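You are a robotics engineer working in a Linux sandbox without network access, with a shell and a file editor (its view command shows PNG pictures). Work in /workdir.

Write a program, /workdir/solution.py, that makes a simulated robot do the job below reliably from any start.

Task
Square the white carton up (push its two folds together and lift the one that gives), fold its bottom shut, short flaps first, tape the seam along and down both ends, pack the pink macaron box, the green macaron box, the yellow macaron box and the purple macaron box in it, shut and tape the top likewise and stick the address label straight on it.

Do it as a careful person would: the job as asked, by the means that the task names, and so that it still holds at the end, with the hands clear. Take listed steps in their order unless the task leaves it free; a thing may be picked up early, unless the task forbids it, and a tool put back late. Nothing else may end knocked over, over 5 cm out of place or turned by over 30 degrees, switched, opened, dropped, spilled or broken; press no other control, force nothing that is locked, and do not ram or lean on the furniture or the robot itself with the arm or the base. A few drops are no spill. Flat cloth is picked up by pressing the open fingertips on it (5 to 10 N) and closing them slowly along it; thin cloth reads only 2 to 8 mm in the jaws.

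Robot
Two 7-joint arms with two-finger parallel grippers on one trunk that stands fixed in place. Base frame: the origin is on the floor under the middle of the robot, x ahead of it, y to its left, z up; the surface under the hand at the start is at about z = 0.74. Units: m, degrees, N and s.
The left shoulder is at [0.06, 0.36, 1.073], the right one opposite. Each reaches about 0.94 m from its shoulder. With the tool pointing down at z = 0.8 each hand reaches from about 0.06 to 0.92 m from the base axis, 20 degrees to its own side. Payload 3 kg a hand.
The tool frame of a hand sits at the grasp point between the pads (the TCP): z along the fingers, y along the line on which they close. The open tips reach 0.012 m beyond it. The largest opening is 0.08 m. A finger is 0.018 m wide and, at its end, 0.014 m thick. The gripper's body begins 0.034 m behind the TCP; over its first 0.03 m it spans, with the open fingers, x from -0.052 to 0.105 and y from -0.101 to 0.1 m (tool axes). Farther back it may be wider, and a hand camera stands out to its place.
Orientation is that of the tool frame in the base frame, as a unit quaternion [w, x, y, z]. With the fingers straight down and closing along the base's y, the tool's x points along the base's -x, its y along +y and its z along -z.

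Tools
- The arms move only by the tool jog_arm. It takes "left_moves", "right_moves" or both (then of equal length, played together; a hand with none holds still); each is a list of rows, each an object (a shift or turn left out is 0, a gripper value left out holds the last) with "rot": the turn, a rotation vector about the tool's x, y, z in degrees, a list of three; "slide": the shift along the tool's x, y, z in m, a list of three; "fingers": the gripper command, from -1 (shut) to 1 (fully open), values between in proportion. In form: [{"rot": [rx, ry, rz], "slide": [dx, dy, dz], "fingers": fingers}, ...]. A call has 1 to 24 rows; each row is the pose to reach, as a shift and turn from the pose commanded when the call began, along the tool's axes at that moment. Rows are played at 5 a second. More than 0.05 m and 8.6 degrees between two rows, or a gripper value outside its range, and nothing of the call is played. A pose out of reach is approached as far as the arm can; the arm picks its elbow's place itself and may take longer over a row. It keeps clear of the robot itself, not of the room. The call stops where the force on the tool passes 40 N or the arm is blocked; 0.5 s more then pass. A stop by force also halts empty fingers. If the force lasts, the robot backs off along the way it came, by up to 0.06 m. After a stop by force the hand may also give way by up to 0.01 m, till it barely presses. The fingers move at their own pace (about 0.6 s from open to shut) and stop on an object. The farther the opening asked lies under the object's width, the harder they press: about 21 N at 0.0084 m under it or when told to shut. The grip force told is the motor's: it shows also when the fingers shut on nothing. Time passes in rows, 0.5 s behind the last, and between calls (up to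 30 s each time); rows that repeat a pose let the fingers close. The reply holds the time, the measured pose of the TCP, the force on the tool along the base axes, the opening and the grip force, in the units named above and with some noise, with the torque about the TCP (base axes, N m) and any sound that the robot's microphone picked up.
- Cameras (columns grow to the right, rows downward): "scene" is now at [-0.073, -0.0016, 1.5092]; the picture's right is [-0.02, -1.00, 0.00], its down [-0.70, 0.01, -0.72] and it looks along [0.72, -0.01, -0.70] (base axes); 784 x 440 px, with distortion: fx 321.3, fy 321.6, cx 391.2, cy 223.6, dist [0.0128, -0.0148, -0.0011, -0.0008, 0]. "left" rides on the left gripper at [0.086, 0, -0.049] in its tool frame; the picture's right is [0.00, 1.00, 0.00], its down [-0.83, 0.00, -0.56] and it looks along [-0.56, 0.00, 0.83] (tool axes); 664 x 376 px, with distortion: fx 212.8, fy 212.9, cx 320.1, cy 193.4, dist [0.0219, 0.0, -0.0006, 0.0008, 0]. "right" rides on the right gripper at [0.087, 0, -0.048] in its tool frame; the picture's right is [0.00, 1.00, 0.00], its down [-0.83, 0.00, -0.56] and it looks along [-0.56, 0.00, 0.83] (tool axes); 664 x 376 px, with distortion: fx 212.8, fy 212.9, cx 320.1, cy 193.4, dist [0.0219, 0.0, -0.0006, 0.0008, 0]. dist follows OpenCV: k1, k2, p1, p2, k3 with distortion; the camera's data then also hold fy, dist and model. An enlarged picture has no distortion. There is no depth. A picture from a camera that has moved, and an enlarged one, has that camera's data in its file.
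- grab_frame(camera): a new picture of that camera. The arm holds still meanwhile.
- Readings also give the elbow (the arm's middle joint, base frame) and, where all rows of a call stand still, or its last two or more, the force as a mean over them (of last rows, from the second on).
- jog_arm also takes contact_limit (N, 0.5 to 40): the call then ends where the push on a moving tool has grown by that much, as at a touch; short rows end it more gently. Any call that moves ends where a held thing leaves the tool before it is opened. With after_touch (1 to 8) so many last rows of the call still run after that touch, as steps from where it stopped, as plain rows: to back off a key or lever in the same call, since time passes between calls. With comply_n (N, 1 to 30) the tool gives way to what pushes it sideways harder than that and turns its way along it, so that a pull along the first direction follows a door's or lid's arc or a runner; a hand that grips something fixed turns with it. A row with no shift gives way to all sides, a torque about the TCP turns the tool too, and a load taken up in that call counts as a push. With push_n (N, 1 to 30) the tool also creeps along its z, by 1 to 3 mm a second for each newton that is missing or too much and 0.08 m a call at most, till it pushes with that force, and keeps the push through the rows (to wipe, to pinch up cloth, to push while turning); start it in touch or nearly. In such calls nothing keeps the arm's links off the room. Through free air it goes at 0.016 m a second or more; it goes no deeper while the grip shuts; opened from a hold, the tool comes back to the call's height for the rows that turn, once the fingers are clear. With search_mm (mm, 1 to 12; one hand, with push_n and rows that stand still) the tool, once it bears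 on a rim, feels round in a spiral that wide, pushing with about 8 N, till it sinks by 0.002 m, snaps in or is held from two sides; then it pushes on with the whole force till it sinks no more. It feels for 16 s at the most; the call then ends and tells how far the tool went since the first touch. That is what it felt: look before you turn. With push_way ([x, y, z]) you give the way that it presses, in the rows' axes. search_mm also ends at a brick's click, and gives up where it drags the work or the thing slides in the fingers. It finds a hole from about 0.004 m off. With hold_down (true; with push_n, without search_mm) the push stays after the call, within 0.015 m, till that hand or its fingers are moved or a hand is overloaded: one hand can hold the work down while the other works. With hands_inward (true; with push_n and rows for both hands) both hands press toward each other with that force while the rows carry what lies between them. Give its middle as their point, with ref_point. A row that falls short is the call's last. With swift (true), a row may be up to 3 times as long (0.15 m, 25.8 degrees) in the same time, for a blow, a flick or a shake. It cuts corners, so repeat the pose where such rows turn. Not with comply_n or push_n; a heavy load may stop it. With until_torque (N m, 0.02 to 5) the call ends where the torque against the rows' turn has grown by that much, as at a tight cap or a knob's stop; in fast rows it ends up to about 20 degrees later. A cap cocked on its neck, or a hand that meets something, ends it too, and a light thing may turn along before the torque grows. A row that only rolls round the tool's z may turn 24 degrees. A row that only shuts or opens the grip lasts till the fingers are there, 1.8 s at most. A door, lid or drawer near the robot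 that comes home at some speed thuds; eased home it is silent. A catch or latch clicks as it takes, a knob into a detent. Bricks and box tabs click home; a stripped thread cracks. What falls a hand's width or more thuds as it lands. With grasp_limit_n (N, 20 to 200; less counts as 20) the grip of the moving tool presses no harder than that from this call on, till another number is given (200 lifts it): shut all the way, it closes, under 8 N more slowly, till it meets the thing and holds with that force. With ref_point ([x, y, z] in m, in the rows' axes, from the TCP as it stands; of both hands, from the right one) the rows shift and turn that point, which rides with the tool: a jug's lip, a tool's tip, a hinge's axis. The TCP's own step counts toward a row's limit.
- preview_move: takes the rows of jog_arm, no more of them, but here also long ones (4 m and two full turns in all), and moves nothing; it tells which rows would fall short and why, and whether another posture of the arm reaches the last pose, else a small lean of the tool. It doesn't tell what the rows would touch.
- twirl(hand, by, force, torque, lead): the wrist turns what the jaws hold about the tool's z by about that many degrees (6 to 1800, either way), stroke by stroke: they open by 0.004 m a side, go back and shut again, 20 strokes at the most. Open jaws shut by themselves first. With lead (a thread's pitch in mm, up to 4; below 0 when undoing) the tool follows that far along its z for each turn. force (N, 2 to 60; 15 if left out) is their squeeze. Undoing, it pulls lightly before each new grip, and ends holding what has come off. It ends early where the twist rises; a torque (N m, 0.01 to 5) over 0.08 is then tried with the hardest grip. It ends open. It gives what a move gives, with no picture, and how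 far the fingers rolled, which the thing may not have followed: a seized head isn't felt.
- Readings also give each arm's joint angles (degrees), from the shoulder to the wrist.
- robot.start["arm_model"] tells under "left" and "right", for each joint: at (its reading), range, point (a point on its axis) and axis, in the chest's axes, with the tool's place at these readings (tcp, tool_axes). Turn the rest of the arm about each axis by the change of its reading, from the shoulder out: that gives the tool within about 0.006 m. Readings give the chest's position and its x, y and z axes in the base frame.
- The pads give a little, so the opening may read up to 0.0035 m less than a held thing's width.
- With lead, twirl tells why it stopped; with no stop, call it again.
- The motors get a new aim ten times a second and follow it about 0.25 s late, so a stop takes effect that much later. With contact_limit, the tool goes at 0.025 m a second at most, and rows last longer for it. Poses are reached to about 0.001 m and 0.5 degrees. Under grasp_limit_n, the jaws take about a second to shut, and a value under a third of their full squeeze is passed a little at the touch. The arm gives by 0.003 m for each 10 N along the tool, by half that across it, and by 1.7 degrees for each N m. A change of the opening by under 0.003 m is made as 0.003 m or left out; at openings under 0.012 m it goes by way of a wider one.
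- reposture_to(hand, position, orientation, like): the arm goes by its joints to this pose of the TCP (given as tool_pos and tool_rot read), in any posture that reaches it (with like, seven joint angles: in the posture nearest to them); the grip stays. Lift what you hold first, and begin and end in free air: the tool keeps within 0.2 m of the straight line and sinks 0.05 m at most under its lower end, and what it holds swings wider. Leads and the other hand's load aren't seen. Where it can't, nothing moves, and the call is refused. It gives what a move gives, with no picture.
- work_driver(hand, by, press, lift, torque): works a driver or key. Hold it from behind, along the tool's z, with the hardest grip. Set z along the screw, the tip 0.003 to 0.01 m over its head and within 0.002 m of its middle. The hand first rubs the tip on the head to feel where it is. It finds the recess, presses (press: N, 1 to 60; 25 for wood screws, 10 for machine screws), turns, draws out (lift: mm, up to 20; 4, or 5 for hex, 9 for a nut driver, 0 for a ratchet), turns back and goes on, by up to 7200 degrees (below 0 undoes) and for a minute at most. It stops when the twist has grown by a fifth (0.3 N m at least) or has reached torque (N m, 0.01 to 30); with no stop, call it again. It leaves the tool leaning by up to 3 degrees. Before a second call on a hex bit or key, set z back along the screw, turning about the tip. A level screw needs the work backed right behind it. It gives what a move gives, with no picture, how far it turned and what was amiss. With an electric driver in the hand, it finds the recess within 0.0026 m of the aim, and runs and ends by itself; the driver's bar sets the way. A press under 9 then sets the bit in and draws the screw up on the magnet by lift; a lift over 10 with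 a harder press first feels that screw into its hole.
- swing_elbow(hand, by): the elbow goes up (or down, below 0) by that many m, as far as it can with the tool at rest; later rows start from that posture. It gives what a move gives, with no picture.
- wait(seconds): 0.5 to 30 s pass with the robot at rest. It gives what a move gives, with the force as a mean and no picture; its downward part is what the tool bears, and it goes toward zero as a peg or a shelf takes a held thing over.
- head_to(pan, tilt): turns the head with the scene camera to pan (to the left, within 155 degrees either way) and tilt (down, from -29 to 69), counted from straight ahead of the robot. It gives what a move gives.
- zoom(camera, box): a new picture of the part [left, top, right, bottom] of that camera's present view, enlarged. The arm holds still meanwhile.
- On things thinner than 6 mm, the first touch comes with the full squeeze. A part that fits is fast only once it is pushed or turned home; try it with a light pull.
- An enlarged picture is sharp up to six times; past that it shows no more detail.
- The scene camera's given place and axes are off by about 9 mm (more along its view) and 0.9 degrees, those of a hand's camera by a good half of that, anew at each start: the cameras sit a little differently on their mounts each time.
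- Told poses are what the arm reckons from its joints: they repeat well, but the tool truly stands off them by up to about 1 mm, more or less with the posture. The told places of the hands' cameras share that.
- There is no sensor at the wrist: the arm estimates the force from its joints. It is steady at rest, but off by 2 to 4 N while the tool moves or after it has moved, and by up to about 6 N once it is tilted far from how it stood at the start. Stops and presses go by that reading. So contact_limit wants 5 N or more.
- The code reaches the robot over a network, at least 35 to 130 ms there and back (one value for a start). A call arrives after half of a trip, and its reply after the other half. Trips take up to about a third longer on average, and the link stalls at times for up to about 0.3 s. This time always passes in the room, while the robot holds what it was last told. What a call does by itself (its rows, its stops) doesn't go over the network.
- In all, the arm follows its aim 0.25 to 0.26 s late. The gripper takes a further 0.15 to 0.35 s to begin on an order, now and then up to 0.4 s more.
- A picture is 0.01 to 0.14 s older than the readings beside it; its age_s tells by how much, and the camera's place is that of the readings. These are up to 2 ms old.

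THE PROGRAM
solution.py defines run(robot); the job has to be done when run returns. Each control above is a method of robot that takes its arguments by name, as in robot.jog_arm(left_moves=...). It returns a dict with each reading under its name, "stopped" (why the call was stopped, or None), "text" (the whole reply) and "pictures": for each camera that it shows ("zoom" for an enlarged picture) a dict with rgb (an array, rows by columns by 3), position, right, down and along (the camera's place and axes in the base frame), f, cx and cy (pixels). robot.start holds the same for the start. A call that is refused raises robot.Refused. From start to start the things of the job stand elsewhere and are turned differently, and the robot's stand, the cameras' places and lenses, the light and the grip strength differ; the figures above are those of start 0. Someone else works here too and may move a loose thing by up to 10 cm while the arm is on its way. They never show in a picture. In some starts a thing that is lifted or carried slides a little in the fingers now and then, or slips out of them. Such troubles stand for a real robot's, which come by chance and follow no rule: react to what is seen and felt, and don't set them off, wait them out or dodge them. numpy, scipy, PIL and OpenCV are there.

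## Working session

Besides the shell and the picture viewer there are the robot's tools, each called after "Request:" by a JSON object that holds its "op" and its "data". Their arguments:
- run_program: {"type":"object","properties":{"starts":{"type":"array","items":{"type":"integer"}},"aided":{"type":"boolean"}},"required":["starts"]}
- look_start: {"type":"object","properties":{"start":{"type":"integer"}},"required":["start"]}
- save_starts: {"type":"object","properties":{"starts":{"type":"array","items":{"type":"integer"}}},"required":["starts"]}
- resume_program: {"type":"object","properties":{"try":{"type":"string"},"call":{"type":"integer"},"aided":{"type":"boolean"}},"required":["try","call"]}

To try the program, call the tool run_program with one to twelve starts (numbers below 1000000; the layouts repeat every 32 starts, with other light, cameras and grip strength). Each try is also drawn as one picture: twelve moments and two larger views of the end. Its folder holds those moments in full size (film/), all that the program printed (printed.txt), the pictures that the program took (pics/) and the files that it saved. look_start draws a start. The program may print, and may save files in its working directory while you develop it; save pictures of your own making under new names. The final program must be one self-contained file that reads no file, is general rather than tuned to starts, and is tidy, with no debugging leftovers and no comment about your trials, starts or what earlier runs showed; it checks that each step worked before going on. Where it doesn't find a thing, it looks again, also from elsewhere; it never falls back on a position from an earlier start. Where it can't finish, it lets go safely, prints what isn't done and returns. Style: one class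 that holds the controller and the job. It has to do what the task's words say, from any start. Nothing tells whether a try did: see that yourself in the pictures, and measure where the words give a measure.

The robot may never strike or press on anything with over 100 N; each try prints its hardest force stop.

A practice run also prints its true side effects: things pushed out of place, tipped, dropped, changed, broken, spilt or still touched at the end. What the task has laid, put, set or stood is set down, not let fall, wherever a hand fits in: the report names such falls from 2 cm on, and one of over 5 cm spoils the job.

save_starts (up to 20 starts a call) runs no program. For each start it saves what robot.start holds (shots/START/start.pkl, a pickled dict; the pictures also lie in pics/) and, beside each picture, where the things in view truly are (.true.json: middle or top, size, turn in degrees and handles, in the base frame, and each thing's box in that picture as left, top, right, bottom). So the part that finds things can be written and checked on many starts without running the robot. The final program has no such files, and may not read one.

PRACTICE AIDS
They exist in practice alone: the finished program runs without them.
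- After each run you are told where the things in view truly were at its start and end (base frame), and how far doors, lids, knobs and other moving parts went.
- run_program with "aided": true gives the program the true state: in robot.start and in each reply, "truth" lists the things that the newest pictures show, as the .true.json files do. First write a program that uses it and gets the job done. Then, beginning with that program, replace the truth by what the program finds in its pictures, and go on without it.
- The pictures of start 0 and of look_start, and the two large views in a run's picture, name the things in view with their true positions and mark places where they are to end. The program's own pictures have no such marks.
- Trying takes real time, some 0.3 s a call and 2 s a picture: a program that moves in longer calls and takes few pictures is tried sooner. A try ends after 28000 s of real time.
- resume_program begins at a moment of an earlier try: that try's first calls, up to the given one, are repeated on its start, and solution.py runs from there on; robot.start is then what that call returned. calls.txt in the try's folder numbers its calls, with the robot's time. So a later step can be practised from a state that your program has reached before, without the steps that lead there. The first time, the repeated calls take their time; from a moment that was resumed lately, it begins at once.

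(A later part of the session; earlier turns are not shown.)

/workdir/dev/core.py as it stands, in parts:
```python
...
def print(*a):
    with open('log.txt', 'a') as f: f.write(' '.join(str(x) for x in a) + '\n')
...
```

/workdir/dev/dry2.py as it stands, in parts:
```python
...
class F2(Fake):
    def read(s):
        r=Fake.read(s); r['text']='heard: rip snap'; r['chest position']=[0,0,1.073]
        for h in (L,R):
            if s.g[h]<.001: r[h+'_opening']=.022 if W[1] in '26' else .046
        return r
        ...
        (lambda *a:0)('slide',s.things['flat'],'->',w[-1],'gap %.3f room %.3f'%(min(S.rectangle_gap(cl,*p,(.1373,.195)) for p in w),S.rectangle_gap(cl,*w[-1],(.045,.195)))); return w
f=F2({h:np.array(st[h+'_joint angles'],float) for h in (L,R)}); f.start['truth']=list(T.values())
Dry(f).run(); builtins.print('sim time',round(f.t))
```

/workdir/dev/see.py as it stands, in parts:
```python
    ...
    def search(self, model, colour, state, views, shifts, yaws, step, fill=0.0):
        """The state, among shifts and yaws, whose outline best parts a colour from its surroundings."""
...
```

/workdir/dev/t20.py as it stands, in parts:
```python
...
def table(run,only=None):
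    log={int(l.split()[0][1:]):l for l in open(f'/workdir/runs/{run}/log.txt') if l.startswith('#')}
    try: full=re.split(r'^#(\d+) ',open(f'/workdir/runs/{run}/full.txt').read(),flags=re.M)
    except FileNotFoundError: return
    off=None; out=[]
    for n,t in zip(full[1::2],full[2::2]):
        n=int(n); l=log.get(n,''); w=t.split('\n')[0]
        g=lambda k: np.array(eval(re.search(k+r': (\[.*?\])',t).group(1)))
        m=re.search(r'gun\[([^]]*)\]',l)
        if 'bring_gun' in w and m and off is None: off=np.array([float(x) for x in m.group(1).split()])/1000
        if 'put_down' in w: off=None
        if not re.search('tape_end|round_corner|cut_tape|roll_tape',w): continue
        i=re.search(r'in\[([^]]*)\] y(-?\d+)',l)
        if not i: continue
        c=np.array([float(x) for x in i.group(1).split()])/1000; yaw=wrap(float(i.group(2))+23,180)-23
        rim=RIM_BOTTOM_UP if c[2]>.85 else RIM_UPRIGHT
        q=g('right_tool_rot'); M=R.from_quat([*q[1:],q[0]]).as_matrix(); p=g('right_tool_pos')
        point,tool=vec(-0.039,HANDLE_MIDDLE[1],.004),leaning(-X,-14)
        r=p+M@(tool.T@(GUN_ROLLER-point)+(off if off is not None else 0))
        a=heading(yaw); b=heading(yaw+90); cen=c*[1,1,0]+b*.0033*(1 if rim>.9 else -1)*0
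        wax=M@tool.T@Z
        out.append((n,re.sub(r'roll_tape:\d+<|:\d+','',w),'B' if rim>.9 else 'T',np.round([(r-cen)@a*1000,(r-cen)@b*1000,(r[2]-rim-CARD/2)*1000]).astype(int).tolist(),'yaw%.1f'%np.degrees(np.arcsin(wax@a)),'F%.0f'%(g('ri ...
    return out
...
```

Request:
{"op": "run_program", "data": {"starts": [0,2,10,13,15,7], "aided": true}}

```text
start 0: the program ran to its end; ended at 669 s after 357 calls; force stops 0; side effects: none; picture: runs/033_start0/film.png
truly, at the start (base frame, m): white carton middle [0.615, 0.119, 0.742], turned -71.0 degrees; pink macaron box middle [0.623, 0.31, 0.762], turned -176.0 degrees; white carton inside top [0.568, 0.103, 0.823], turned -71.0 degrees; green macaron box middle [0.604, 0.462, 0.762], turned -57.0 degrees; yellow macaron box middle [0.685, -0.491, 0.762], turned -63.0 degrees; purple macaron box middle [0.852, -0.442, 0.762], turned 114.0 degrees; address label middle [0.795, 0.37, 0.815], turned -111.0 degrees; white carton back bottom flap middle [0.575, -0.063, 0.751], turned to 0.0 degrees (shut 90.0, open 0.0); red tape gun middle [0.677, -0.237, 0.769], turned -3.0 degrees; white carton back wall middle [0.667, -0.032, 0.751], turned to 178.0 degrees (shut 90.0, open 0.0); white carton front bottom flap middle [0.524, 0.088, 0.742], turned to 0.0 degrees (shut 90.0, open 0.0); white carton left bottom flap middle [0.517, 0.123, 0.748], turned to 0.0 degrees (shut 90.0, open 0.0); white carton back top flap middle [0.758, -0.002, 0.751], turned to 0.0 degrees (shut 90.0, open 0.0); rose topped shell middle [0.62, 0.755, 0.76], turned -90.0 degrees; shell saucer middle [0.62, 0.755, 0.742], turned -90.0 degrees; white carton left wall middle [0.604, 0.152, 0.748], turned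 to 2.0 degrees (shut 90.0, open 0.0)
truly, at the end (base frame, m): white carton middle [0.62, 0.095, 0.797], turned -23.0 degrees; pink macaron box middle [0.672, -0.015, 0.77], turned 67.0 degrees; white carton inside top [0.588, 0.02, 0.748], turned -23.0 degrees; green macaron box middle [0.509, 0.051, 0.77], turned -113.0 degrees; yellow macaron box middle [0.627, 0.003, 0.769], turned -113.0 degrees; address label middle [0.795, 0.37, 0.815], turned -111.0 degrees; white carton front top flap middle [0.607, 0.065, 0.877], turned to 53.2 degrees (shut 90.0, open 0.0); white carton back top flap middle [0.574, -0.028, 0.877], turned to 53.2 degrees (shut 90.0, open 0.0); white carton left top flap middle [0.521, 0.05, 0.85], turned to 88.8 degrees (shut 90.0, open 0.0); red tape gun middle [0.68, -0.238, 0.769], turned -3.0 degrees; white carton left wall middle [0.483, 0.064, 0.797], turned to 87.6 degrees (shut 90.0, open 0.0); white carton back wall middle [0.561, -0.058, 0.797], turned to 92.4 degrees (shut 90.0, open 0.0); white carton right top flap middle [0.66, -0.012, 0.85], turned to 88.8 degrees (shut 90.0, open 0.0); white carton right wall middle [0.698, -0.027, 0.797], turned to 87.6 degrees (shut 90.0, open 0.0); white carton left bottom flap middle [0.521, 0.05, 0.745], turned to 89.7 degrees (shut 90.0, open 0.0); white carton front bottom flap middle [0.604, 0.058, 0.742], turned to 90.0 degrees (shut 90.0, open 0.0)
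truly, parts that move: white carton back bottom flap turns from 90 (shut) to 0 (open) degrees: 0 at the start, -78.4 to 90.4 on the way, 90 at the end; white carton back wall turns from 90 (shut) to 0 (open) degrees: 178 at the start, 54.4 to 178 on the way, 92.4 at the end; white carton front bottom flap turns from 90 (shut) to 0 (open) degrees: 0 at the start, -78.3 to 90.3 on the way, 90 at the end; white carton left bottom flap turns from 90 (shut) to 0 (open) degrees: 0 at the start, 0 to 122.1 on the way, 89.7 at the end; white carton back top flap turns from 90 (shut) to 0 (open) degrees: 0 at the start, -88.1 to 90.3 on the way, 53.2 at the end; white carton left wall turns from 90 (shut) to 0 (open) degrees: 2 at the start, 2 to 125.6 on the way, 87.6 at the end; white carton left top flap turns from 90 (shut) to 0 (open) degrees: 0 at the start, -97.9 to 122.4 on the way, 88.8 at the end; white carton front top flap turns from 90 (shut) to 0 (open) degrees: 0 at the start, -86.1 to 90.3 on the way, 53.2 at the end
Stopped because no tape ran along the seam. Not done: tape the top; stick the label on

start 2: the program ran to its end; ended at 646 s after 336 calls; force stops 0; side effects: pc carton front top is still touched; pc gun is still touched; picture: runs/033_start2/film.png
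truly, at the start (base frame, m): white carton middle [0.588, 0.138, 0.742], turned -77.0 degrees; pink macaron box middle [0.527, 0.317, 0.762], turned -11.0 degrees; white carton inside top [0.539, 0.127, 0.823], turned -77.0 degrees; green macaron box middle [0.498, 0.463, 0.762], turned -13.0 degrees; yellow macaron box middle [0.526, -0.461, 0.762], turned -39.0 degrees; purple macaron box middle [0.66, -0.462, 0.762], turned 112.0 degrees; address label middle [0.712, 0.384, 0.815], turned -105.0 degrees; white carton left bottom flap middle [0.49, 0.151, 0.748], turned to 0.0 degrees (shut 90.0, open 0.0); white carton left wall middle [0.58, 0.172, 0.748], turned to 2.0 degrees (shut 90.0, open 0.0); white carton front bottom flap middle [0.494, 0.116, 0.742], turned to 0.0 degrees (shut 90.0, open 0.0); red tape gun middle [0.665, -0.256, 0.769], turned 0.0 degrees; white carton left top flap middle [0.67, 0.193, 0.748], turned to 0.0 degrees (shut 90.0, open 0.0); white carton back wall middle [0.624, -0.018, 0.751], turned to 178.0 degrees (shut 90.0, open 0.0); white carton front top flap middle [0.681, 0.16, 0.742], turned to 0.0 degrees (shut 90.0, open 0.0); white carton back bottom flap middle [0.531, -0.04, 0.751], turned to 0.0 degrees (shut 90.0, open 0.0); label feeder middle [0.737, 0.378, 0.777], turned -105.0 degrees
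truly, at the end (base frame, m): white carton middle [0.519, 0.097, 0.797], turned -23.0 degrees; pink macaron box middle [0.571, -0.014, 0.77], turned -113.0 degrees; white carton inside top [0.487, 0.022, 0.748], turned -23.0 degrees; green macaron box middle [0.409, 0.056, 0.77], turned -113.0 degrees; address label middle [0.712, 0.384, 0.815], turned -105.0 degrees; white carton front top flap middle [0.503, 0.06, 0.853], turned to 90.3 degrees (shut 90.0, open 0.0); red tape gun middle [0.38, 0.034, 1.173], turned -34.0 degrees; white carton left top flap middle [0.421, 0.052, 0.849], turned to 90.0 degrees (shut 90.0, open 0.0); white carton back top flap middle [0.477, -0.019, 0.853], turned to 90.0 degrees (shut 90.0, open 0.0); white carton front bottom flap middle [0.503, 0.06, 0.742], turned to 90.0 degrees (shut 90.0, open 0.0); white carton left wall middle [0.383, 0.066, 0.797], turned to 87.7 degrees (shut 90.0, open 0.0); white carton left bottom flap middle [0.421, 0.052, 0.745], turned to 89.7 degrees (shut 90.0, open 0.0); white carton back wall middle [0.461, -0.056, 0.797], turned to 92.3 degrees (shut 90.0, open 0.0); white carton back bottom flap middle [0.477, -0.019, 0.742], turned to 90.0 degrees (shut 90.0, open 0.0); leaflet middle [0.9, 0.047, 0.873], turned -91.0 degrees; label feeder middle [0.737, 0.378, 0.777], turned -105.0 degrees
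truly, parts that move: white carton left bottom flap turns from 90 (shut) to 0 (open) degrees: 0 at the start, 0 to 119.4 on the way, 89.7 at the end; white carton left wall turns from 90 (shut) to 0 (open) degrees: 2 at the start, 2 to 125.5 on the way, 87.7 at the end; white carton front bottom flap turns from 90 (shut) to 0 (open) degrees: 0 at the start, -78.2 to 90.3 on the way, 90 at the end; white carton left top flap turns from 90 (shut) to 0 (open) degrees: 0 at the start, -100.6 to 123.7 on the way, 90 at the end; white carton back wall turns from 90 (shut) to 0 (open) degrees: 178 at the start, 54.5 to 178 on the way, 92.3 at the end; white carton front top flap turns from 90 (shut) to 0 (open) degrees: 0 at the start, -87.2 to 90.3 on the way, 90.3 at the end; white carton back bottom flap turns from 90 (shut) to 0 (open) degrees: 0 at the start, -78.6 to 90.3 on the way, 90 at the end; white carton right bottom flap turns from 90 (shut) to 0 (open) degrees: -0 at the start, -0 to 122.4 on the way, 89.8 at the end
The hands could not go clear: stopped in row 8 (right hand): the arm was blocked (forearm on something outside); the commanded pose is now the measured one
Stopped because stopped in row 2 (right hand): the arm was blocked (forearm on something outside); the commanded pose is now the measured one. Not done: tape the top; stick the label on

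start 10: the program ran to its end; ended at 313 s after 166 calls; force stops 0; side effects: pc gun is still touched; picture: runs/033_start10/film.png
truly, at the start (base frame, m): white carton middle [0.645, 0.18, 0.742], turned -90.0 degrees; pink macaron box middle [0.64, 0.382, 0.762], turned -63.0 degrees; white carton inside top [0.595, 0.18, 0.823], turned -90.0 degrees; green macaron box middle [0.566, 0.515, 0.762], turned -15.0 degrees; yellow macaron box middle [0.591, -0.398, 0.762], turned 63.0 degrees; purple macaron box middle [0.851, -0.033, 0.762], turned -86.0 degrees; address label middle [0.755, 0.4, 0.815], turned -90.0 degrees; white carton back bottom flap middle [0.549, 0.02, 0.751], turned to 0.0 degrees (shut 90.0, open 0.0); white carton back wall middle [0.645, 0.02, 0.751], turned to 178.0 degrees (shut 90.0, open 0.0); white carton left bottom flap middle [0.553, 0.215, 0.748], turned to 0.0 degrees (shut 90.0, open 0.0); red tape gun middle [0.664, -0.201, 0.769], turned 2.0 degrees; label feeder middle [0.781, 0.4, 0.777], turned -90.0 degrees; white carton left wall middle [0.645, 0.215, 0.748], turned to 2.0 degrees (shut 90.0, open 0.0); white carton front bottom flap middle [0.549, 0.18, 0.742], turned to 0.0 degrees (shut 90.0, open 0.0); white carton back top flap middle [0.741, 0.02, 0.751], turned to 0.0 degrees (shut 90.0, open 0.0); white carton left top flap middle [0.737, 0.215, 0.748], turned to 0.0 degrees (shut 90.0, open 0.0)
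truly, at the end (base frame, m): white carton middle [0.593, 0.092, 0.876], turned 159.0 degrees; pink macaron box middle [0.64, 0.382, 0.762], turned -63.0 degrees; green macaron box middle [0.566, 0.515, 0.762], turned -15.0 degrees; yellow macaron box middle [0.591, -0.398, 0.762], turned 63.0 degrees; purple macaron box middle [0.788, -0.373, 0.762], turned -87.0 degrees; address label middle [0.755, 0.4, 0.815], turned -90.0 degrees; white carton front bottom flap middle [0.579, 0.054, 0.932], turned to 90.3 degrees (shut 90.0, open 0.0); red tape gun middle [0.419, 0.053, 1.122], turned -28.0 degrees; white carton right bottom flap middle [0.489, 0.042, 0.928], turned to 90.0 degrees (shut 90.0, open 0.0); white carton left bottom flap middle [0.633, -0.009, 0.928], turned to 90.0 degrees (shut 90.0, open 0.0); white carton back bottom flap middle [0.543, -0.021, 0.932], turned to 90.0 degrees (shut 90.0, open 0.0); white carton right wall middle [0.452, 0.058, 0.876], turned to 87.6 degrees (shut 90.0, open 0.0); white carton left wall middle [0.67, -0.025, 0.876], turned to 87.6 degrees (shut 90.0, open 0.0); white carton back wall middle [0.529, -0.059, 0.876], turned to 92.4 degrees (shut 90.0, open 0.0); white carton front top flap middle [0.593, 0.091, 0.78], turned to 1.0 degrees (shut 90.0, open 0.0); white carton right top flap middle [0.452, 0.058, 0.784], turned to -0.0 degrees (shut 90.0, open 0.0)
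truly, parts that move: white carton back bottom flap turns from 90 (shut) to 0 (open) degrees: 0 at the start, -78.5 to 90.4 on the way, 90 at the end; white carton back wall turns from 90 (shut) to 0 (open) degrees: 178 at the start, 53.9 to 178 on the way, 92.4 at the end; white carton left bottom flap turns from 90 (shut) to 0 (open) degrees: 0 at the start, 0 to 122.1 on the way, 90 at the end; white carton left wall turns from 90 (shut) to 0 (open) degrees: 2 at the start, 2 to 126.1 on the way, 87.6 at the end; white carton front bottom flap turns from 90 (shut) to 0 (open) degrees: 0 at the start, -78.3 to 90.3 on the way, 90.3 at the end; white carton back top flap turns from 90 (shut) to 0 (open) degrees: 0 at the start, 0 to 2.9 on the way, 1.5 at the end; white carton left top flap turns from 90 (shut) to 0 (open) degrees: 0 at the start, 0 to 0 on the way, 0 at the end; white carton front top flap turns from 90 (shut) to 0 (open) degrees: 0 at the start, -0.3 to 1.7 on the way, 1 at the end
The hands could not go clear: stopped in row 4 (right hand): the arm was blocked (forearm on something outside); the commanded pose is now the measured one
Stopped because stopped in row 3 (right hand): the arm was blocked (forearm on something outside); the commanded pose is now the measured one. Not done: tape the bottom; turn the carton upright; pack the boxes; fold the top shut; tape the top; stick the label on

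start 13: the program ran to its end; ended at 320 s after 181 calls; force stops 0; side effects: pc gun is still touched; picture: runs/033_start13/film.png
truly, at the start (base frame, m): white carton middle [0.695, 0.13, 0.742], turned -90.0 degrees; pink macaron box middle [0.796, 0.456, 0.762], turned -3.0 degrees; white carton inside top [0.645, 0.13, 0.823], turned -90.0 degrees; green macaron box middle [0.658, 0.355, 0.762], turned -176.0 degrees; yellow macaron box middle [0.835, -0.44, 0.762], turned -38.0 degrees; purple macaron box middle [0.728, -0.408, 0.762], turned 88.0 degrees; address label middle [0.805, 0.35, 0.815], turned -90.0 degrees; red tape gun middle [0.714, -0.251, 0.769], turned 2.0 degrees; white carton right bottom flap middle [0.603, -0.065, 0.745], turned to -0.0 degrees (shut 90.0, open 0.0); white carton back bottom flap middle [0.599, -0.03, 0.751], turned to 0.0 degrees (shut 90.0, open 0.0); white carton left bottom flap middle [0.602, 0.165, 0.748], turned to 0.0 degrees (shut 90.0, open 0.0); white carton right wall middle [0.695, -0.065, 0.745], turned to 2.0 degrees (shut 90.0, open 0.0); white carton back wall middle [0.695, -0.03, 0.751], turned to 178.0 degrees (shut 90.0, open 0.0); white carton front bottom flap middle [0.599, 0.13, 0.742], turned to 0.0 degrees (shut 90.0, open 0.0); white carton left wall middle [0.695, 0.165, 0.748], turned to 2.0 degrees (shut 90.0, open 0.0); white carton back top flap middle [0.791, -0.03, 0.751], turned to 0.0 degrees (shut 90.0, open 0.0)
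truly, at the end (base frame, m): white carton middle [0.621, 0.096, 0.876], turned 158.0 degrees; pink macaron box middle [0.796, 0.456, 0.762], turned -3.0 degrees; white carton inside top [0.59, 0.02, 0.926], turned 158.0 degrees; green macaron box middle [0.658, 0.355, 0.762], turned -176.0 degrees; yellow macaron box middle [0.835, -0.44, 0.762], turned -38.0 degrees; purple macaron box middle [0.728, -0.408, 0.762], turned 88.0 degrees; address label middle [0.805, 0.35, 0.815], turned -90.0 degrees; white carton front bottom flap middle [0.606, 0.058, 0.932], turned to 90.3 degrees (shut 90.0, open 0.0); red tape gun middle [0.486, 0.012, 1.144], turned -27.0 degrees; white carton left bottom flap middle [0.658, -0.006, 0.928], turned to 90.0 degrees (shut 90.0, open 0.0); white carton right bottom flap middle [0.516, 0.049, 0.928], turned to 90.0 degrees (shut 90.0, open 0.0); white carton back bottom flap middle [0.568, -0.016, 0.932], turned to 90.0 degrees (shut 90.0, open 0.0); white carton right wall middle [0.479, 0.066, 0.876], turned to 87.6 degrees (shut 90.0, open 0.0); white carton left wall middle [0.695, -0.023, 0.876], turned to 87.6 degrees (shut 90.0, open 0.0); white carton back wall middle [0.553, -0.053, 0.876], turned to 92.4 degrees (shut 90.0, open 0.0); white carton front top flap middle [0.621, 0.094, 0.78], turned to 1.7 degrees (shut 90.0, open 0.0)
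truly, parts that move: white carton right bottom flap turns from 90 (shut) to 0 (open) degrees: -0 at the start, -0 to 119.7 on the way, 90 at the end; white carton back bottom flap turns from 90 (shut) to 0 (open) degrees: 0 at the start, -77.7 to 90.3 on the way, 90 at the end; white carton left bottom flap turns from 90 (shut) to 0 (open) degrees: 0 at the start, 0 to 120.6 on the way, 90 at the end; white carton right wall turns from 90 (shut) to 0 (open) degrees: 2 at the start, 2 to 126.6 on the way, 87.6 at the end; white carton back wall turns from 90 (shut) to 0 (open) degrees: 178 at the start, 53.4 to 178 on the way, 92.4 at the end; white carton front bottom flap turns from 90 (shut) to 0 (open) degrees: 0 at the start, -78.6 to 90.3 on the way, 90.3 at the end; white carton left wall turns from 90 (shut) to 0 (open) degrees: 2 at the start, 2 to 126.6 on the way, 87.6 at the end; white carton back top flap turns from 90 (shut) to 0 (open) degrees: 0 at the start, -0.2 to 2.7 on the way, 0.8 at the end
The hands could not go clear: stopped in row 5 (right hand): the arm was blocked (forearm on something outside); the commanded pose is now the measured one
Stopped because stopped in row 4 (right hand): the arm was blocked (forearm on something outside); the commanded pose is now the measured one. Not done: tape the bottom; turn the carton upright; pack the boxes; fold the top shut; tape the top; stick the label on

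start 15: the program ran to its end; ended at 330 s after 187 calls; force stops 0; side effects: pc gun is still touched; pressed on wallx- with the arm or base; picture: runs/033_start15/film.png
truly, at the start (base frame, m): pink macaron box middle [0.596, 0.34, 0.762], turned -8.0 degrees; white carton inside top [0.536, 0.154, 0.823], turned -94.0 degrees; green macaron box middle [0.595, 0.489, 0.762], turned -20.0 degrees; yellow macaron box middle [0.606, -0.414, 0.762], turned -44.0 degrees; purple macaron box middle [0.837, -0.434, 0.762], turned -150.0 degrees; address label middle [0.736, 0.39, 0.815], turned -97.0 degrees; white carton left bottom flap middle [0.496, 0.193, 0.748], turned to 0.0 degrees (shut 90.0, open 0.0); white carton front bottom flap middle [0.489, 0.158, 0.742], turned to 0.0 degrees (shut 90.0, open 0.0); white carton left wall middle [0.588, 0.186, 0.748], turned to 2.0 degrees (shut 90.0, open 0.0); white carton left top flap middle [0.68, 0.179, 0.748], turned to 0.0 degrees (shut 90.0, open 0.0); white carton right bottom flap middle [0.479, -0.037, 0.745], turned to -0.0 degrees (shut 90.0, open 0.0); white carton right wall middle [0.571, -0.044, 0.745], turned to 2.0 degrees (shut 90.0, open 0.0); white carton front top flap middle [0.681, 0.144, 0.742], turned to 0.0 degrees (shut 90.0, open 0.0); white carton back bottom flap middle [0.477, -0.002, 0.751], turned to 0.0 degrees (shut 90.0, open 0.0); red tape gun middle [0.679, -0.229, 0.769], turned 7.0 degrees; white carton back wall middle [0.574, -0.009, 0.751], turned to 178.0 degrees (shut 90.0, open 0.0)
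truly, at the end (base frame, m): pink macaron box middle [0.596, 0.34, 0.762], turned -8.0 degrees; white carton inside top [0.578, 0.026, 0.926], turned 159.0 degrees; green macaron box middle [0.595, 0.489, 0.762], turned -20.0 degrees; yellow macaron box middle [0.606, -0.414, 0.762], turned -44.0 degrees; purple macaron box middle [0.792, -0.426, 0.762], turned -152.0 degrees; address label middle [0.736, 0.39, 0.815], turned -97.0 degrees; white carton front bottom flap middle [0.593, 0.064, 0.932], turned to 90.2 degrees (shut 90.0, open 0.0); red tape gun middle [0.46, 0.025, 1.264], turned -35.0 degrees; white carton left bottom flap middle [0.647, 0.001, 0.928], turned to 90.0 degrees (shut 90.0, open 0.0); white carton back bottom flap middle [0.557, -0.01, 0.932], turned to 90.0 degrees (shut 90.0, open 0.0); white carton right bottom flap middle [0.503, 0.053, 0.928], turned to 90.0 degrees (shut 90.0, open 0.0); white carton left wall middle [0.684, -0.016, 0.876], turned to 87.6 degrees (shut 90.0, open 0.0); white carton right wall middle [0.466, 0.069, 0.876], turned to 87.6 degrees (shut 90.0, open 0.0); white carton back wall middle [0.542, -0.048, 0.876], turned to 92.4 degrees (shut 90.0, open 0.0); white carton front top flap middle [0.608, 0.101, 0.78], turned to 0.7 degrees (shut 90.0, open 0.0); white carton left top flap middle [0.684, -0.016, 0.784], turned to 0.0 degrees (shut 90.0, open 0.0)
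truly, parts that move: white carton left bottom flap turns from 90 (shut) to 0 (open) degrees: 0 at the start, 0 to 123 on the way, 90 at the end; white carton front bottom flap turns from 90 (shut) to 0 (open) degrees: 0 at the start, -78.6 to 90.3 on the way, 90.2 at the end; white carton left wall turns from 90 (shut) to 0 (open) degrees: 2 at the start, 2 to 125.7 on the way, 87.6 at the end; white carton left top flap turns from 90 (shut) to 0 (open) degrees: 0 at the start, 0 to 0 on the way, 0 at the end; white carton right bottom flap turns from 90 (shut) to 0 (open) degrees: -0 at the start, -0 to 117.4 on the way, 90 at the end; white carton right wall turns from 90 (shut) to 0 (open) degrees: 2 at the start, 2 to 125.7 on the way, 87.6 at the end; white carton front top flap turns from 90 (shut) to 0 (open) degrees: 0 at the start, -0.5 to 1.8 on the way, 0.7 at the end; white carton back bottom flap turns from 90 (shut) to 0 (open) degrees: 0 at the start, -78.1 to 90.3 on the way, 90 at the end
The hands could not go clear: stopped in row 5 (right hand): the arm was blocked; the commanded pose is now the measured one
Stopped because stopped in row 4 (right hand): the arm was blocked (forearm on something outside); the commanded pose is now the measured one. Not done: tape the bottom; turn the carton upright; pack the boxes; fold the top shut; tape the top; stick the label on

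start 7: the program ran to its end; ended at 480 s after 241 calls; force stops 1, the hardest at 40 N; side effects: none; picture: runs/033_start7/film.png
truly, at the start (base frame, m): white carton middle [0.601, 0.049, 0.742], turned -70.0 degrees; pink macaron box middle [0.585, 0.241, 0.762], turned 14.0 degrees; white carton inside top [0.554, 0.032, 0.823], turned -70.0 degrees; green macaron box middle [0.658, 0.39, 0.762], turned -125.0 degrees; yellow macaron box middle [0.55, -0.47, 0.762], turned -67.0 degrees; purple macaron box middle [0.719, -0.553, 0.762], turned 176.0 degrees; address label middle [0.789, 0.334, 0.815], turned -111.0 degrees; white carton left top flap middle [0.676, 0.114, 0.748], turned to 0.0 degrees (shut 90.0, open 0.0); white carton left wall middle [0.589, 0.082, 0.748], turned to 2.0 degrees (shut 90.0, open 0.0); label feeder middle [0.814, 0.324, 0.777], turned -111.0 degrees; white carton front top flap middle [0.692, 0.082, 0.742], turned to 0.0 degrees (shut 90.0, open 0.0); white carton left bottom flap middle [0.502, 0.05, 0.748], turned to 0.0 degrees (shut 90.0, open 0.0); red tape gun middle [0.646, -0.286, 0.769], turned -5.0 degrees; white carton back bottom flap middle [0.565, -0.134, 0.751], turned to 0.0 degrees (shut 90.0, open 0.0); white carton front bottom flap middle [0.511, 0.016, 0.742], turned to 0.0 degrees (shut 90.0, open 0.0); white carton back wall middle [0.656, -0.101, 0.751], turned to 178.0 degrees (shut 90.0, open 0.0)
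truly, at the end (base frame, m): white carton middle [0.616, -0.002, 0.797], turned -25.0 degrees; pink macaron box middle [0.663, -0.117, 0.77], turned -115.0 degrees; white carton inside top [0.581, -0.076, 0.748], turned -25.0 degrees; green macaron box middle [0.504, -0.04, 0.77], turned -112.0 degrees; yellow macaron box middle [0.62, -0.094, 0.77], turned -115.0 degrees; purple macaron box middle [0.719, -0.553, 0.762], turned 176.0 degrees; address label middle [0.789, 0.334, 0.815], turned -111.0 degrees; white carton back top flap middle [0.539, -0.18, 0.88], turned to -47.9 degrees (shut 90.0, open 0.0); white carton right top flap middle [0.721, -0.14, 0.872], turned to -56.1 degrees (shut 90.0, open 0.0); white carton back wall middle [0.552, -0.153, 0.797], turned to 92.4 degrees (shut 90.0, open 0.0); white carton front top flap middle [0.629, 0.025, 0.881], turned to -46.7 degrees (shut 90.0, open 0.0); white carton left top flap middle [0.448, -0.014, 0.872], turned to -55.3 degrees (shut 90.0, open 0.0); red tape gun middle [0.647, -0.285, 0.769], turned -6.0 degrees; white carton right wall middle [0.69, -0.127, 0.797], turned to 87.6 degrees (shut 90.0, open 0.0); white carton left wall middle [0.479, -0.027, 0.797], turned to 87.6 degrees (shut 90.0, open 0.0); white carton back bottom flap middle [0.57, -0.116, 0.742], turned to 90.0 degrees (shut 90.0, open 0.0)
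truly, parts that move: white carton left top flap turns from 90 (shut) to 0 (open) degrees: 0 at the start, -96.8 to 0 on the way, -55.3 at the end; white carton left wall turns from 90 (shut) to 0 (open) degrees: 2 at the start, 2 to 126 on the way, 87.6 at the end; white carton front top flap turns from 90 (shut) to 0 (open) degrees: 0 at the start, -85.4 to 1.9 on the way, -46.7 at the end; white carton left bottom flap turns from 90 (shut) to 0 (open) degrees: 0 at the start, 0 to 125.2 on the way, 89.8 at the end; white carton back bottom flap turns from 90 (shut) to 0 (open) degrees: 0 at the start, -78 to 90.3 on the way, 90 at the end; white carton front bottom flap turns from 90 (shut) to 0 (open) degrees: 0 at the start, -77.8 to 90.3 on the way, 90.1 at the end; white carton back wall turns from 90 (shut) to 0 (open) degrees: 178 at the start, 54 to 178 on the way, 92.4 at the end; white carton right bottom flap turns from 90 (shut) to 0 (open) degrees: -0 at the start, -0 to 123.1 on the way, 89.8 at the end
Stopped because stopped in row 15 (right hand): the force on the tool passed its limit at 40 N (the readings are from after the stop); the commanded pose is now the measured one. Not done: pack the boxes; fold the top shut; tape the top; stick the label on
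```

```bash
cd /workdir/dev; cat > el.py <<'EOF'
#!/usr/bin/env python3
"""el.py run from to [hand] : joints and elbow per call"""
import re,sys
run,a,b=sys.argv[1],int(sys.argv[2]),int(sys.argv[3]); h=sys.argv[4] if len(sys.argv)>4 else 'right'
full=re.split(r'^#(\d+) ',open(f'/workdir/runs/{run}/full.txt').read(),flags=re.M); prev=None
for n,t in zip(full[1::2],full[2::2]):
    if a<=int(n)<=b:
        g=lambda k: eval(re.search(h+k+r': (\[.*?\])',t).group(1))
        w=re.sub(r'roll_tape:\d+<|:\d+|<<module>','',t.split('\n')[0])
        if w==prev and 'feel' in w: continue
        prev=w; print(n,w[:22],'tcp',[round(x*1000) for x in g('_tool_pos')],'el',[round(x*1000) for x in g('_elbow')],'q',[round(x) for x in g('_joint angles')],'STOP' if 'stopped' in t else '')
EOF
chmod +x el.py; ./el.py 033_start13 118 181 | tr -d ','; echo; ./el.py 029_start13 135 162 | tr -d ',' | awk 'NR<6||NR>15'
```

```text
118 bring_gun<tape_seam tcp [673 -270 997] el [269 -360 1324] q [-7 26 17 93 -6 76 10] 
119 bring_gun<tape_seam tcp [693 -196 1158] el [222 -408 1352] q [-32 18 32 113 98 80 50] 
120 bring_gun<tape_seam tcp [777 -61 1155] el [293 -375 1302] q [-16 33 36 95 113 58 49] 
122 tape_seam tcp [875 -102 944] el [377 -369 1153] q [-9 63 31 70 107 50 92] 
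123 feel_for_carton tcp [875 -102 944] el [377 -369 1153] q [-9 63 31 70 107 50 92] 
132 tape_end tcp [865 -98 990] el [365 -375 1189] q [-11 57 33 76 109 48 92] 
133 round_corner tcp [794 -67 1103] el [316 -383 1274] q [-16 40 37 93 113 56 56] 
134 round_corner tcp [740 -45 1130] el [283 -379 1311] q [-18 31 39 103 116 60 39] 
136 feel_for_carton tcp [729 -40 1131] el [277 -377 1317] q [-18 30 39 105 117 60 36] 
143 tape_seam tcp [630 1 1130] el [220 -357 1358] q [-20 17 44 121 126 65 22] 
144 hold_beside_seam<tape_ tcp [630 1 1130] el [220 -357 1358] q [-20 17 44 121 126 65 23] 
145 hold_beside_seam<tape_ tcp [629 1 1130] el [220 -357 1358] q [-20 17 44 121 126 65 23] 
146 tape_seam tcp [456 72 1129] el [90 -301 1393] q [-13 -6 51 143 146 71 8] 
147 round_corner tcp [332 124 1060] el [69 -285 1391] q [-12 -8 65 150 153 70 -40] 
148 round_corner tcp [293 140 977] el [191 -303 1367] q [-8 16 63 148 150 63 -87] 
149 feel_for_carton tcp [289 141 971] el [200 -303 1362] q [-7 18 62 148 150 63 -88] 
158 tape_end tcp [299 137 930] el [253 -301 1330] q [-2 28 54 146 145 65 -95] 
159 cut_tape tcp [345 117 1014] el [199 -333 1367] q [-22 17 71 148 144 68 -55] 
160 cut_tape tcp [363 110 1031] el [186 -337 1373] q [-28 14 74 148 144 68 -44] 
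161 cut_tape tcp [372 107 1038] el [185 -340 1374] q [-30 14 76 147 144 68 -39] 
162 cut_tape tcp [380 103 1043] el [185 -343 1374] q [-32 14 76 147 143 69 -36] 
163 cut_tape tcp [388 100 1048] el [184 -346 1375] q [-34 14 78 147 143 69 -32] 
164 cut_tape tcp [396 96 1051] el [189 -352 1373] q [-35 16 78 146 142 68 -30] 
165 feel_for_carton tcp [345 117 1021] el [191 -333 1371] q [-24 16 73 148 145 68 -50] 
175 cut_tape tcp [350 115 1014] el [201 -334 1367] q [-22 17 70 148 143 68 -54] 
176 cut_tape tcp [369 107 1031] el [189 -338 1372] q [-27 15 73 147 144 68 -43] 
177 cut_tape tcp [378 103 1038] el [185 -340 1374] q [-30 14 75 147 143 69 -38] 
178 tape_seam tcp [401 94 1155] el [198 -447 1356] q [-61 32 109 142 146 48 -24] 
179 tape_seam tcp [458 24 1170] el [200 -512 1326] q [-70 42 109 142 134 40 -11] STOP
180 let_go tcp [454 26 1185] el [185 -505 1338] q [-72 40 113 142 135 40 -8] STOP
181 put_down<let_go tcp [460 18 1180] el [187 -510 1334] q [-73 40 112 141 127 38 -4] STOP

135 tape_seam tcp [630 1 1128] el [221 -356 1357] q [-19 17 43 121 126 65 23] 
136 hold_beside_seam<tape_ tcp [630 2 1128] el [221 -356 1357] q [-19 17 43 121 126 65 23] 
137 hold_beside_seam<tape_ tcp [629 2 1128] el [222 -356 1357] q [-19 17 43 121 126 66 23] 
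138 tape_seam tcp [456 72 1127] el [92 -302 1393] q [-12 -6 50 143 146 71 8] 
140 round_corner tcp [342 119 1059] el [81 -289 1391] q [-12 -6 63 150 151 71 -39] 
151 tape_end tcp [322 127 960] el [231 -313 1347] q [-8 23 57 146 143 66 -79] 
152 cut_tape tcp [358 112 1012] el [190 -324 1371] q [-18 14 65 147 143 69 -51] 
153 cut_tape tcp [375 105 1029] el [180 -326 1375] q [-22 12 67 147 143 70 -41] 
154 cut_tape tcp [384 101 1036] el [176 -327 1377] q [-23 11 67 147 143 71 -36] 
155 cut_tape tcp [391 98 1040] el [175 -328 1377] q [-24 11 68 146 143 71 -32] 
156 cut_tape tcp [398 96 1046] el [175 -331 1377] q [-26 11 69 146 142 71 -29] 
157 cut_tape tcp [405 94 1049] el [175 -332 1377] q [-27 11 70 146 142 71 -25] 
158 cut_tape tcp [412 92 1054] el [174 -333 1378] q [-28 11 70 145 143 71 -21] 
159 cut_tape tcp [420 88 1058] el [176 -336 1377] q [-29 11 70 145 143 71 -18] 
160 cut_tape tcp [428 86 1062] el [177 -338 1377] q [-30 12 70 144 142 71 -15] 
161 let_go tcp [431 82 1208] el [-22 -254 1371] q [-20 -29 59 143 150 71 22] 
162 put_down<let_go tcp [670 -259 1029] el [273 -407 1316] q [-28 30 45 90 -14 82 19] 
```

```bash
cd /workdir/dev; python3 - <<'EOF'
import re,glob
for f in sorted(glob.glob('/workdir/runs/0[23][389]_start*/full.txt')):
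    full=re.split(r'^#(\d+) ',open(f).read(),flags=re.M); o=[]
    for h in ('left','right'):
        E=[(eval(re.search(h+r'_elbow: (\[.*?\])',t).group(1)),n,re.sub(r'roll_tape:\d+<|:\d+|<<module>','',t.split('\n')[0])) for n,t in zip(full[1::2],full[2::2])]
        e=min(E); o.append('%s x%.3f #%s %s'%(h[0],e[0][0],e[1],e[2][:20]))
    st=[(n,eval(re.search(r'right_elbow: (\[.*?\])',t).group(1))) for n,t in zip(full[1::2],full[2::2]) if 'blocked' in t]
    print(f.split('/')[-2],*o,st[:1])
EOF
```

```text
028_start0 l x0.027 #58 crease_short_flaps<f r x0.032 #130 let_go []
028_start13 l x0.030 #57 crease_short_flaps<f r x0.024 #118 tape_end []
028_start2 l x-0.019 #57 crease_short_flaps<f r x-0.024 #130 let_go []
029_start0 l x0.039 #63 crease_short_flaps<f r x0.065 #89 park<shut_long_flaps []
029_start10 l x0.067 #18 park<calibrate r x0.063 #44 park<take_box []
029_start13 l x0.049 #79 crease_short_flaps<f r x-0.022 #161 let_go []
029_start15 l x0.006 #17 calibrate<calibrate r x0.067 #74 park<take_box []
029_start2 l x-0.039 #62 crease_short_flaps<f r x-0.017 #142 tape_seam []
029_start5 l x0.032 #68 crease_short_flaps<f r x0.028 #137 tape_seam []
033_start0 l x0.039 #63 crease_short_flaps<f r x0.013 #162 tape_seam []
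033_start10 l x0.013 #77 crease_short_flaps<f r x-0.017 #144 round_corner [('164', [0.1549, -0.461, 1.3689])]
033_start13 l x0.048 #79 crease_short_flaps<f r x0.066 #105 park<shut_long_flaps [('179', [0.2001, -0.5119, 1.3261])]
033_start15 l x0.007 #17 calibrate<calibrate r x0.037 #155 round_corner [('185', [0.21, -0.5089, 1.3219])]
033_start2 l x-0.016 #258 crease_short_flaps<f r x-0.008 #148 tape_seam [('334', [0.3341, -0.5281, 1.131])]
033_start7 l x0.022 #61 crease_short_flaps<f r x-0.006 #145 tape_seam []
```

```bash
cd /workdir/dev; cat > elmax.py <<'EOF'
import re,glob,sys
for f in sorted(glob.glob('/workdir/runs/%s_start*/full.txt'%sys.argv[1])):
    full=re.split(r'^#(\d+) ',open(f).read(),flags=re.M); o={}
    for n,t in zip(full[1::2],full[2::2]):
        e=eval(re.search(r'right_elbow: (\[.*?\])',t).group(1)); w=re.sub(r'roll_tape:\d+<|:\d+|<<module>|<<lambda>','',t.split('\n')[0])[:24]
        if e[1]<float(sys.argv[2]) and e[1]<o.get(w,(0,))[0]: o[w]=(e[1],n)
    print(f.split('/')[-2][4:],'; '.join('%s#%s %d'%(w,n,y*1000) for w,(y,n) in o.items()))
EOF
python3 elmax.py 033 -.43; python3 elmax.py 029 -.43; ./el.py 033_start10 142 166 | tr -d ','|cut -c1-110; ./el.py 033_start2 305 336 | tr -d ',' | cut -c1-110
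```

```text
start0 
start10 tape_seam#164 -461; let_go#165 -463; put_down<let_go#166 -455
start13 tape_seam#179 -511; let_go#180 -504; put_down<let_go#181 -510
start15 tape_seam#185 -508; let_go#186 -519; put_down<let_go#187 -513
start2 cut_tape#332 -461; tape_seam#334 -528; let_go#335 -485; put_down<let_go#336 -509
start7 
start0 
start10 
start13 
start15 
start2 
start5 
142 hold_beside_seam<tape_ tcp [600 -1 1130] el [202 -360 1367] q [-27 14 51 127 127 67 22] 
143 tape_seam tcp [426 68 1129] el [42 -279 1389] q [-19 -16 59 148 150 75 12] 
144 round_corner tcp [301 116 1059] el [-17 -254 1372] q [-16 -23 74 155 160 76 -30] 
145 round_corner tcp [262 131 976] el [14 -222 1365] q [-38 -19 103 154 164 76 -62] 
146 feel_for_carton tcp [258 133 970] el [26 -222 1367] q [-42 -17 107 154 164 76 -64] 
157 tape_end tcp [270 128 929] el [46 -181 1346] q [-64 -22 128 153 164 84 -65] 
158 cut_tape tcp [317 110 1013] el [101 -273 1385] q [-66 -4 119 154 153 78 -42] 
159 cut_tape tcp [336 103 1030] el [110 -290 1388] q [-67 -1 117 153 151 76 -34] 
160 cut_tape tcp [345 98 1037] el [114 -295 1389] q [-67 -1 116 153 150 77 -30] 
161 cut_tape tcp [353 96 1042] el [117 -302 1389] q [-67 1 115 152 149 76 -27] 
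162 cut_tape tcp [360 93 1046] el [118 -304 1389] q [-68 1 114 152 149 76 -24] 
163 tape_seam tcp [372 88 1153] el [154 -435 1377] q [-74 26 123 147 148 52 -18] 
164 tape_seam tcp [396 60 1160] el [155 -461 1369] q [-77 30 122 148 143 50 -12] STOP
165 let_go tcp [393 63 1163] el [154 -463 1368] q [-77 30 123 147 144 48 -12] STOP
166 put_down<let_go tcp [390 61 1156] el [144 -455 1374] q [-81 28 126 147 139 47 -9] STOP
305 feel_for_carton tcp [770 -105 865] el [365 -410 1180] q [-18 58 33 95 116 58 72] 
309 tape_end tcp [768 -106 912] el [351 -413 1212] q [-20 52 36 99 118 56 73] 
310 round_corner tcp [689 -71 1028] el [288 -400 1304] q [-23 33 40 117 122 66 39] 
311 round_corner tcp [640 -49 1051] el [257 -386 1332] q [-23 25 42 124 124 69 24] 
313 feel_for_carton tcp [629 -45 1053] el [251 -382 1337] q [-23 24 42 126 124 70 22] 
318 tape_seam tcp [532 -2 1054] el [200 -351 1368] q [-22 13 47 140 134 75 10] 
319 hold_beside_seam<tape_ tcp [531 -1 1054] el [199 -351 1368] q [-22 13 47 140 134 75 10] 
320 hold_beside_seam<tape_ tcp [531 -1 1054] el [200 -351 1368] q [-22 13 47 140 134 75 10] 
321 tape_seam tcp [359 74 1053] el [76 -290 1391] q [-13 -7 61 157 160 81 -3] 
322 round_corner tcp [236 127 983] el [213 -322 1359] q [163 -22 -104 156 158 72 -74] 
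323 round_corner tcp [196 145 900] el [376 -373 1156] q [164 -69 -114 148 147 57 -138] 
324 feel_for_carton tcp [193 146 895] el [379 -375 1140] q [164 -72 -115 148 146 56 -140] 
331 tape_end tcp [200 142 853] el [385 -390 1081] q [162 -81 -120 144 138 52 -143] 
332 cut_tape tcp [246 123 938] el [371 -461 1073] q [148 -85 -110 148 137 45 -115] 
333 tape_seam tcp [305 96 1077] el [341 -515 1132] q [136 -79 -91 151 152 43 -80] 
334 tape_seam tcp [312 85 1080] el [334 -528 1131] q [134 -80 -90 152 153 40 -77] STOP
335 let_go tcp [312 86 1231] el [122 -485 1368] q [96 -36 -36 148 164 39 -24] 
336 put_down<let_go tcp [347 45 1205] el [124 -509 1357] q [94 -39 -41 147 131 28 -5] STOP
```

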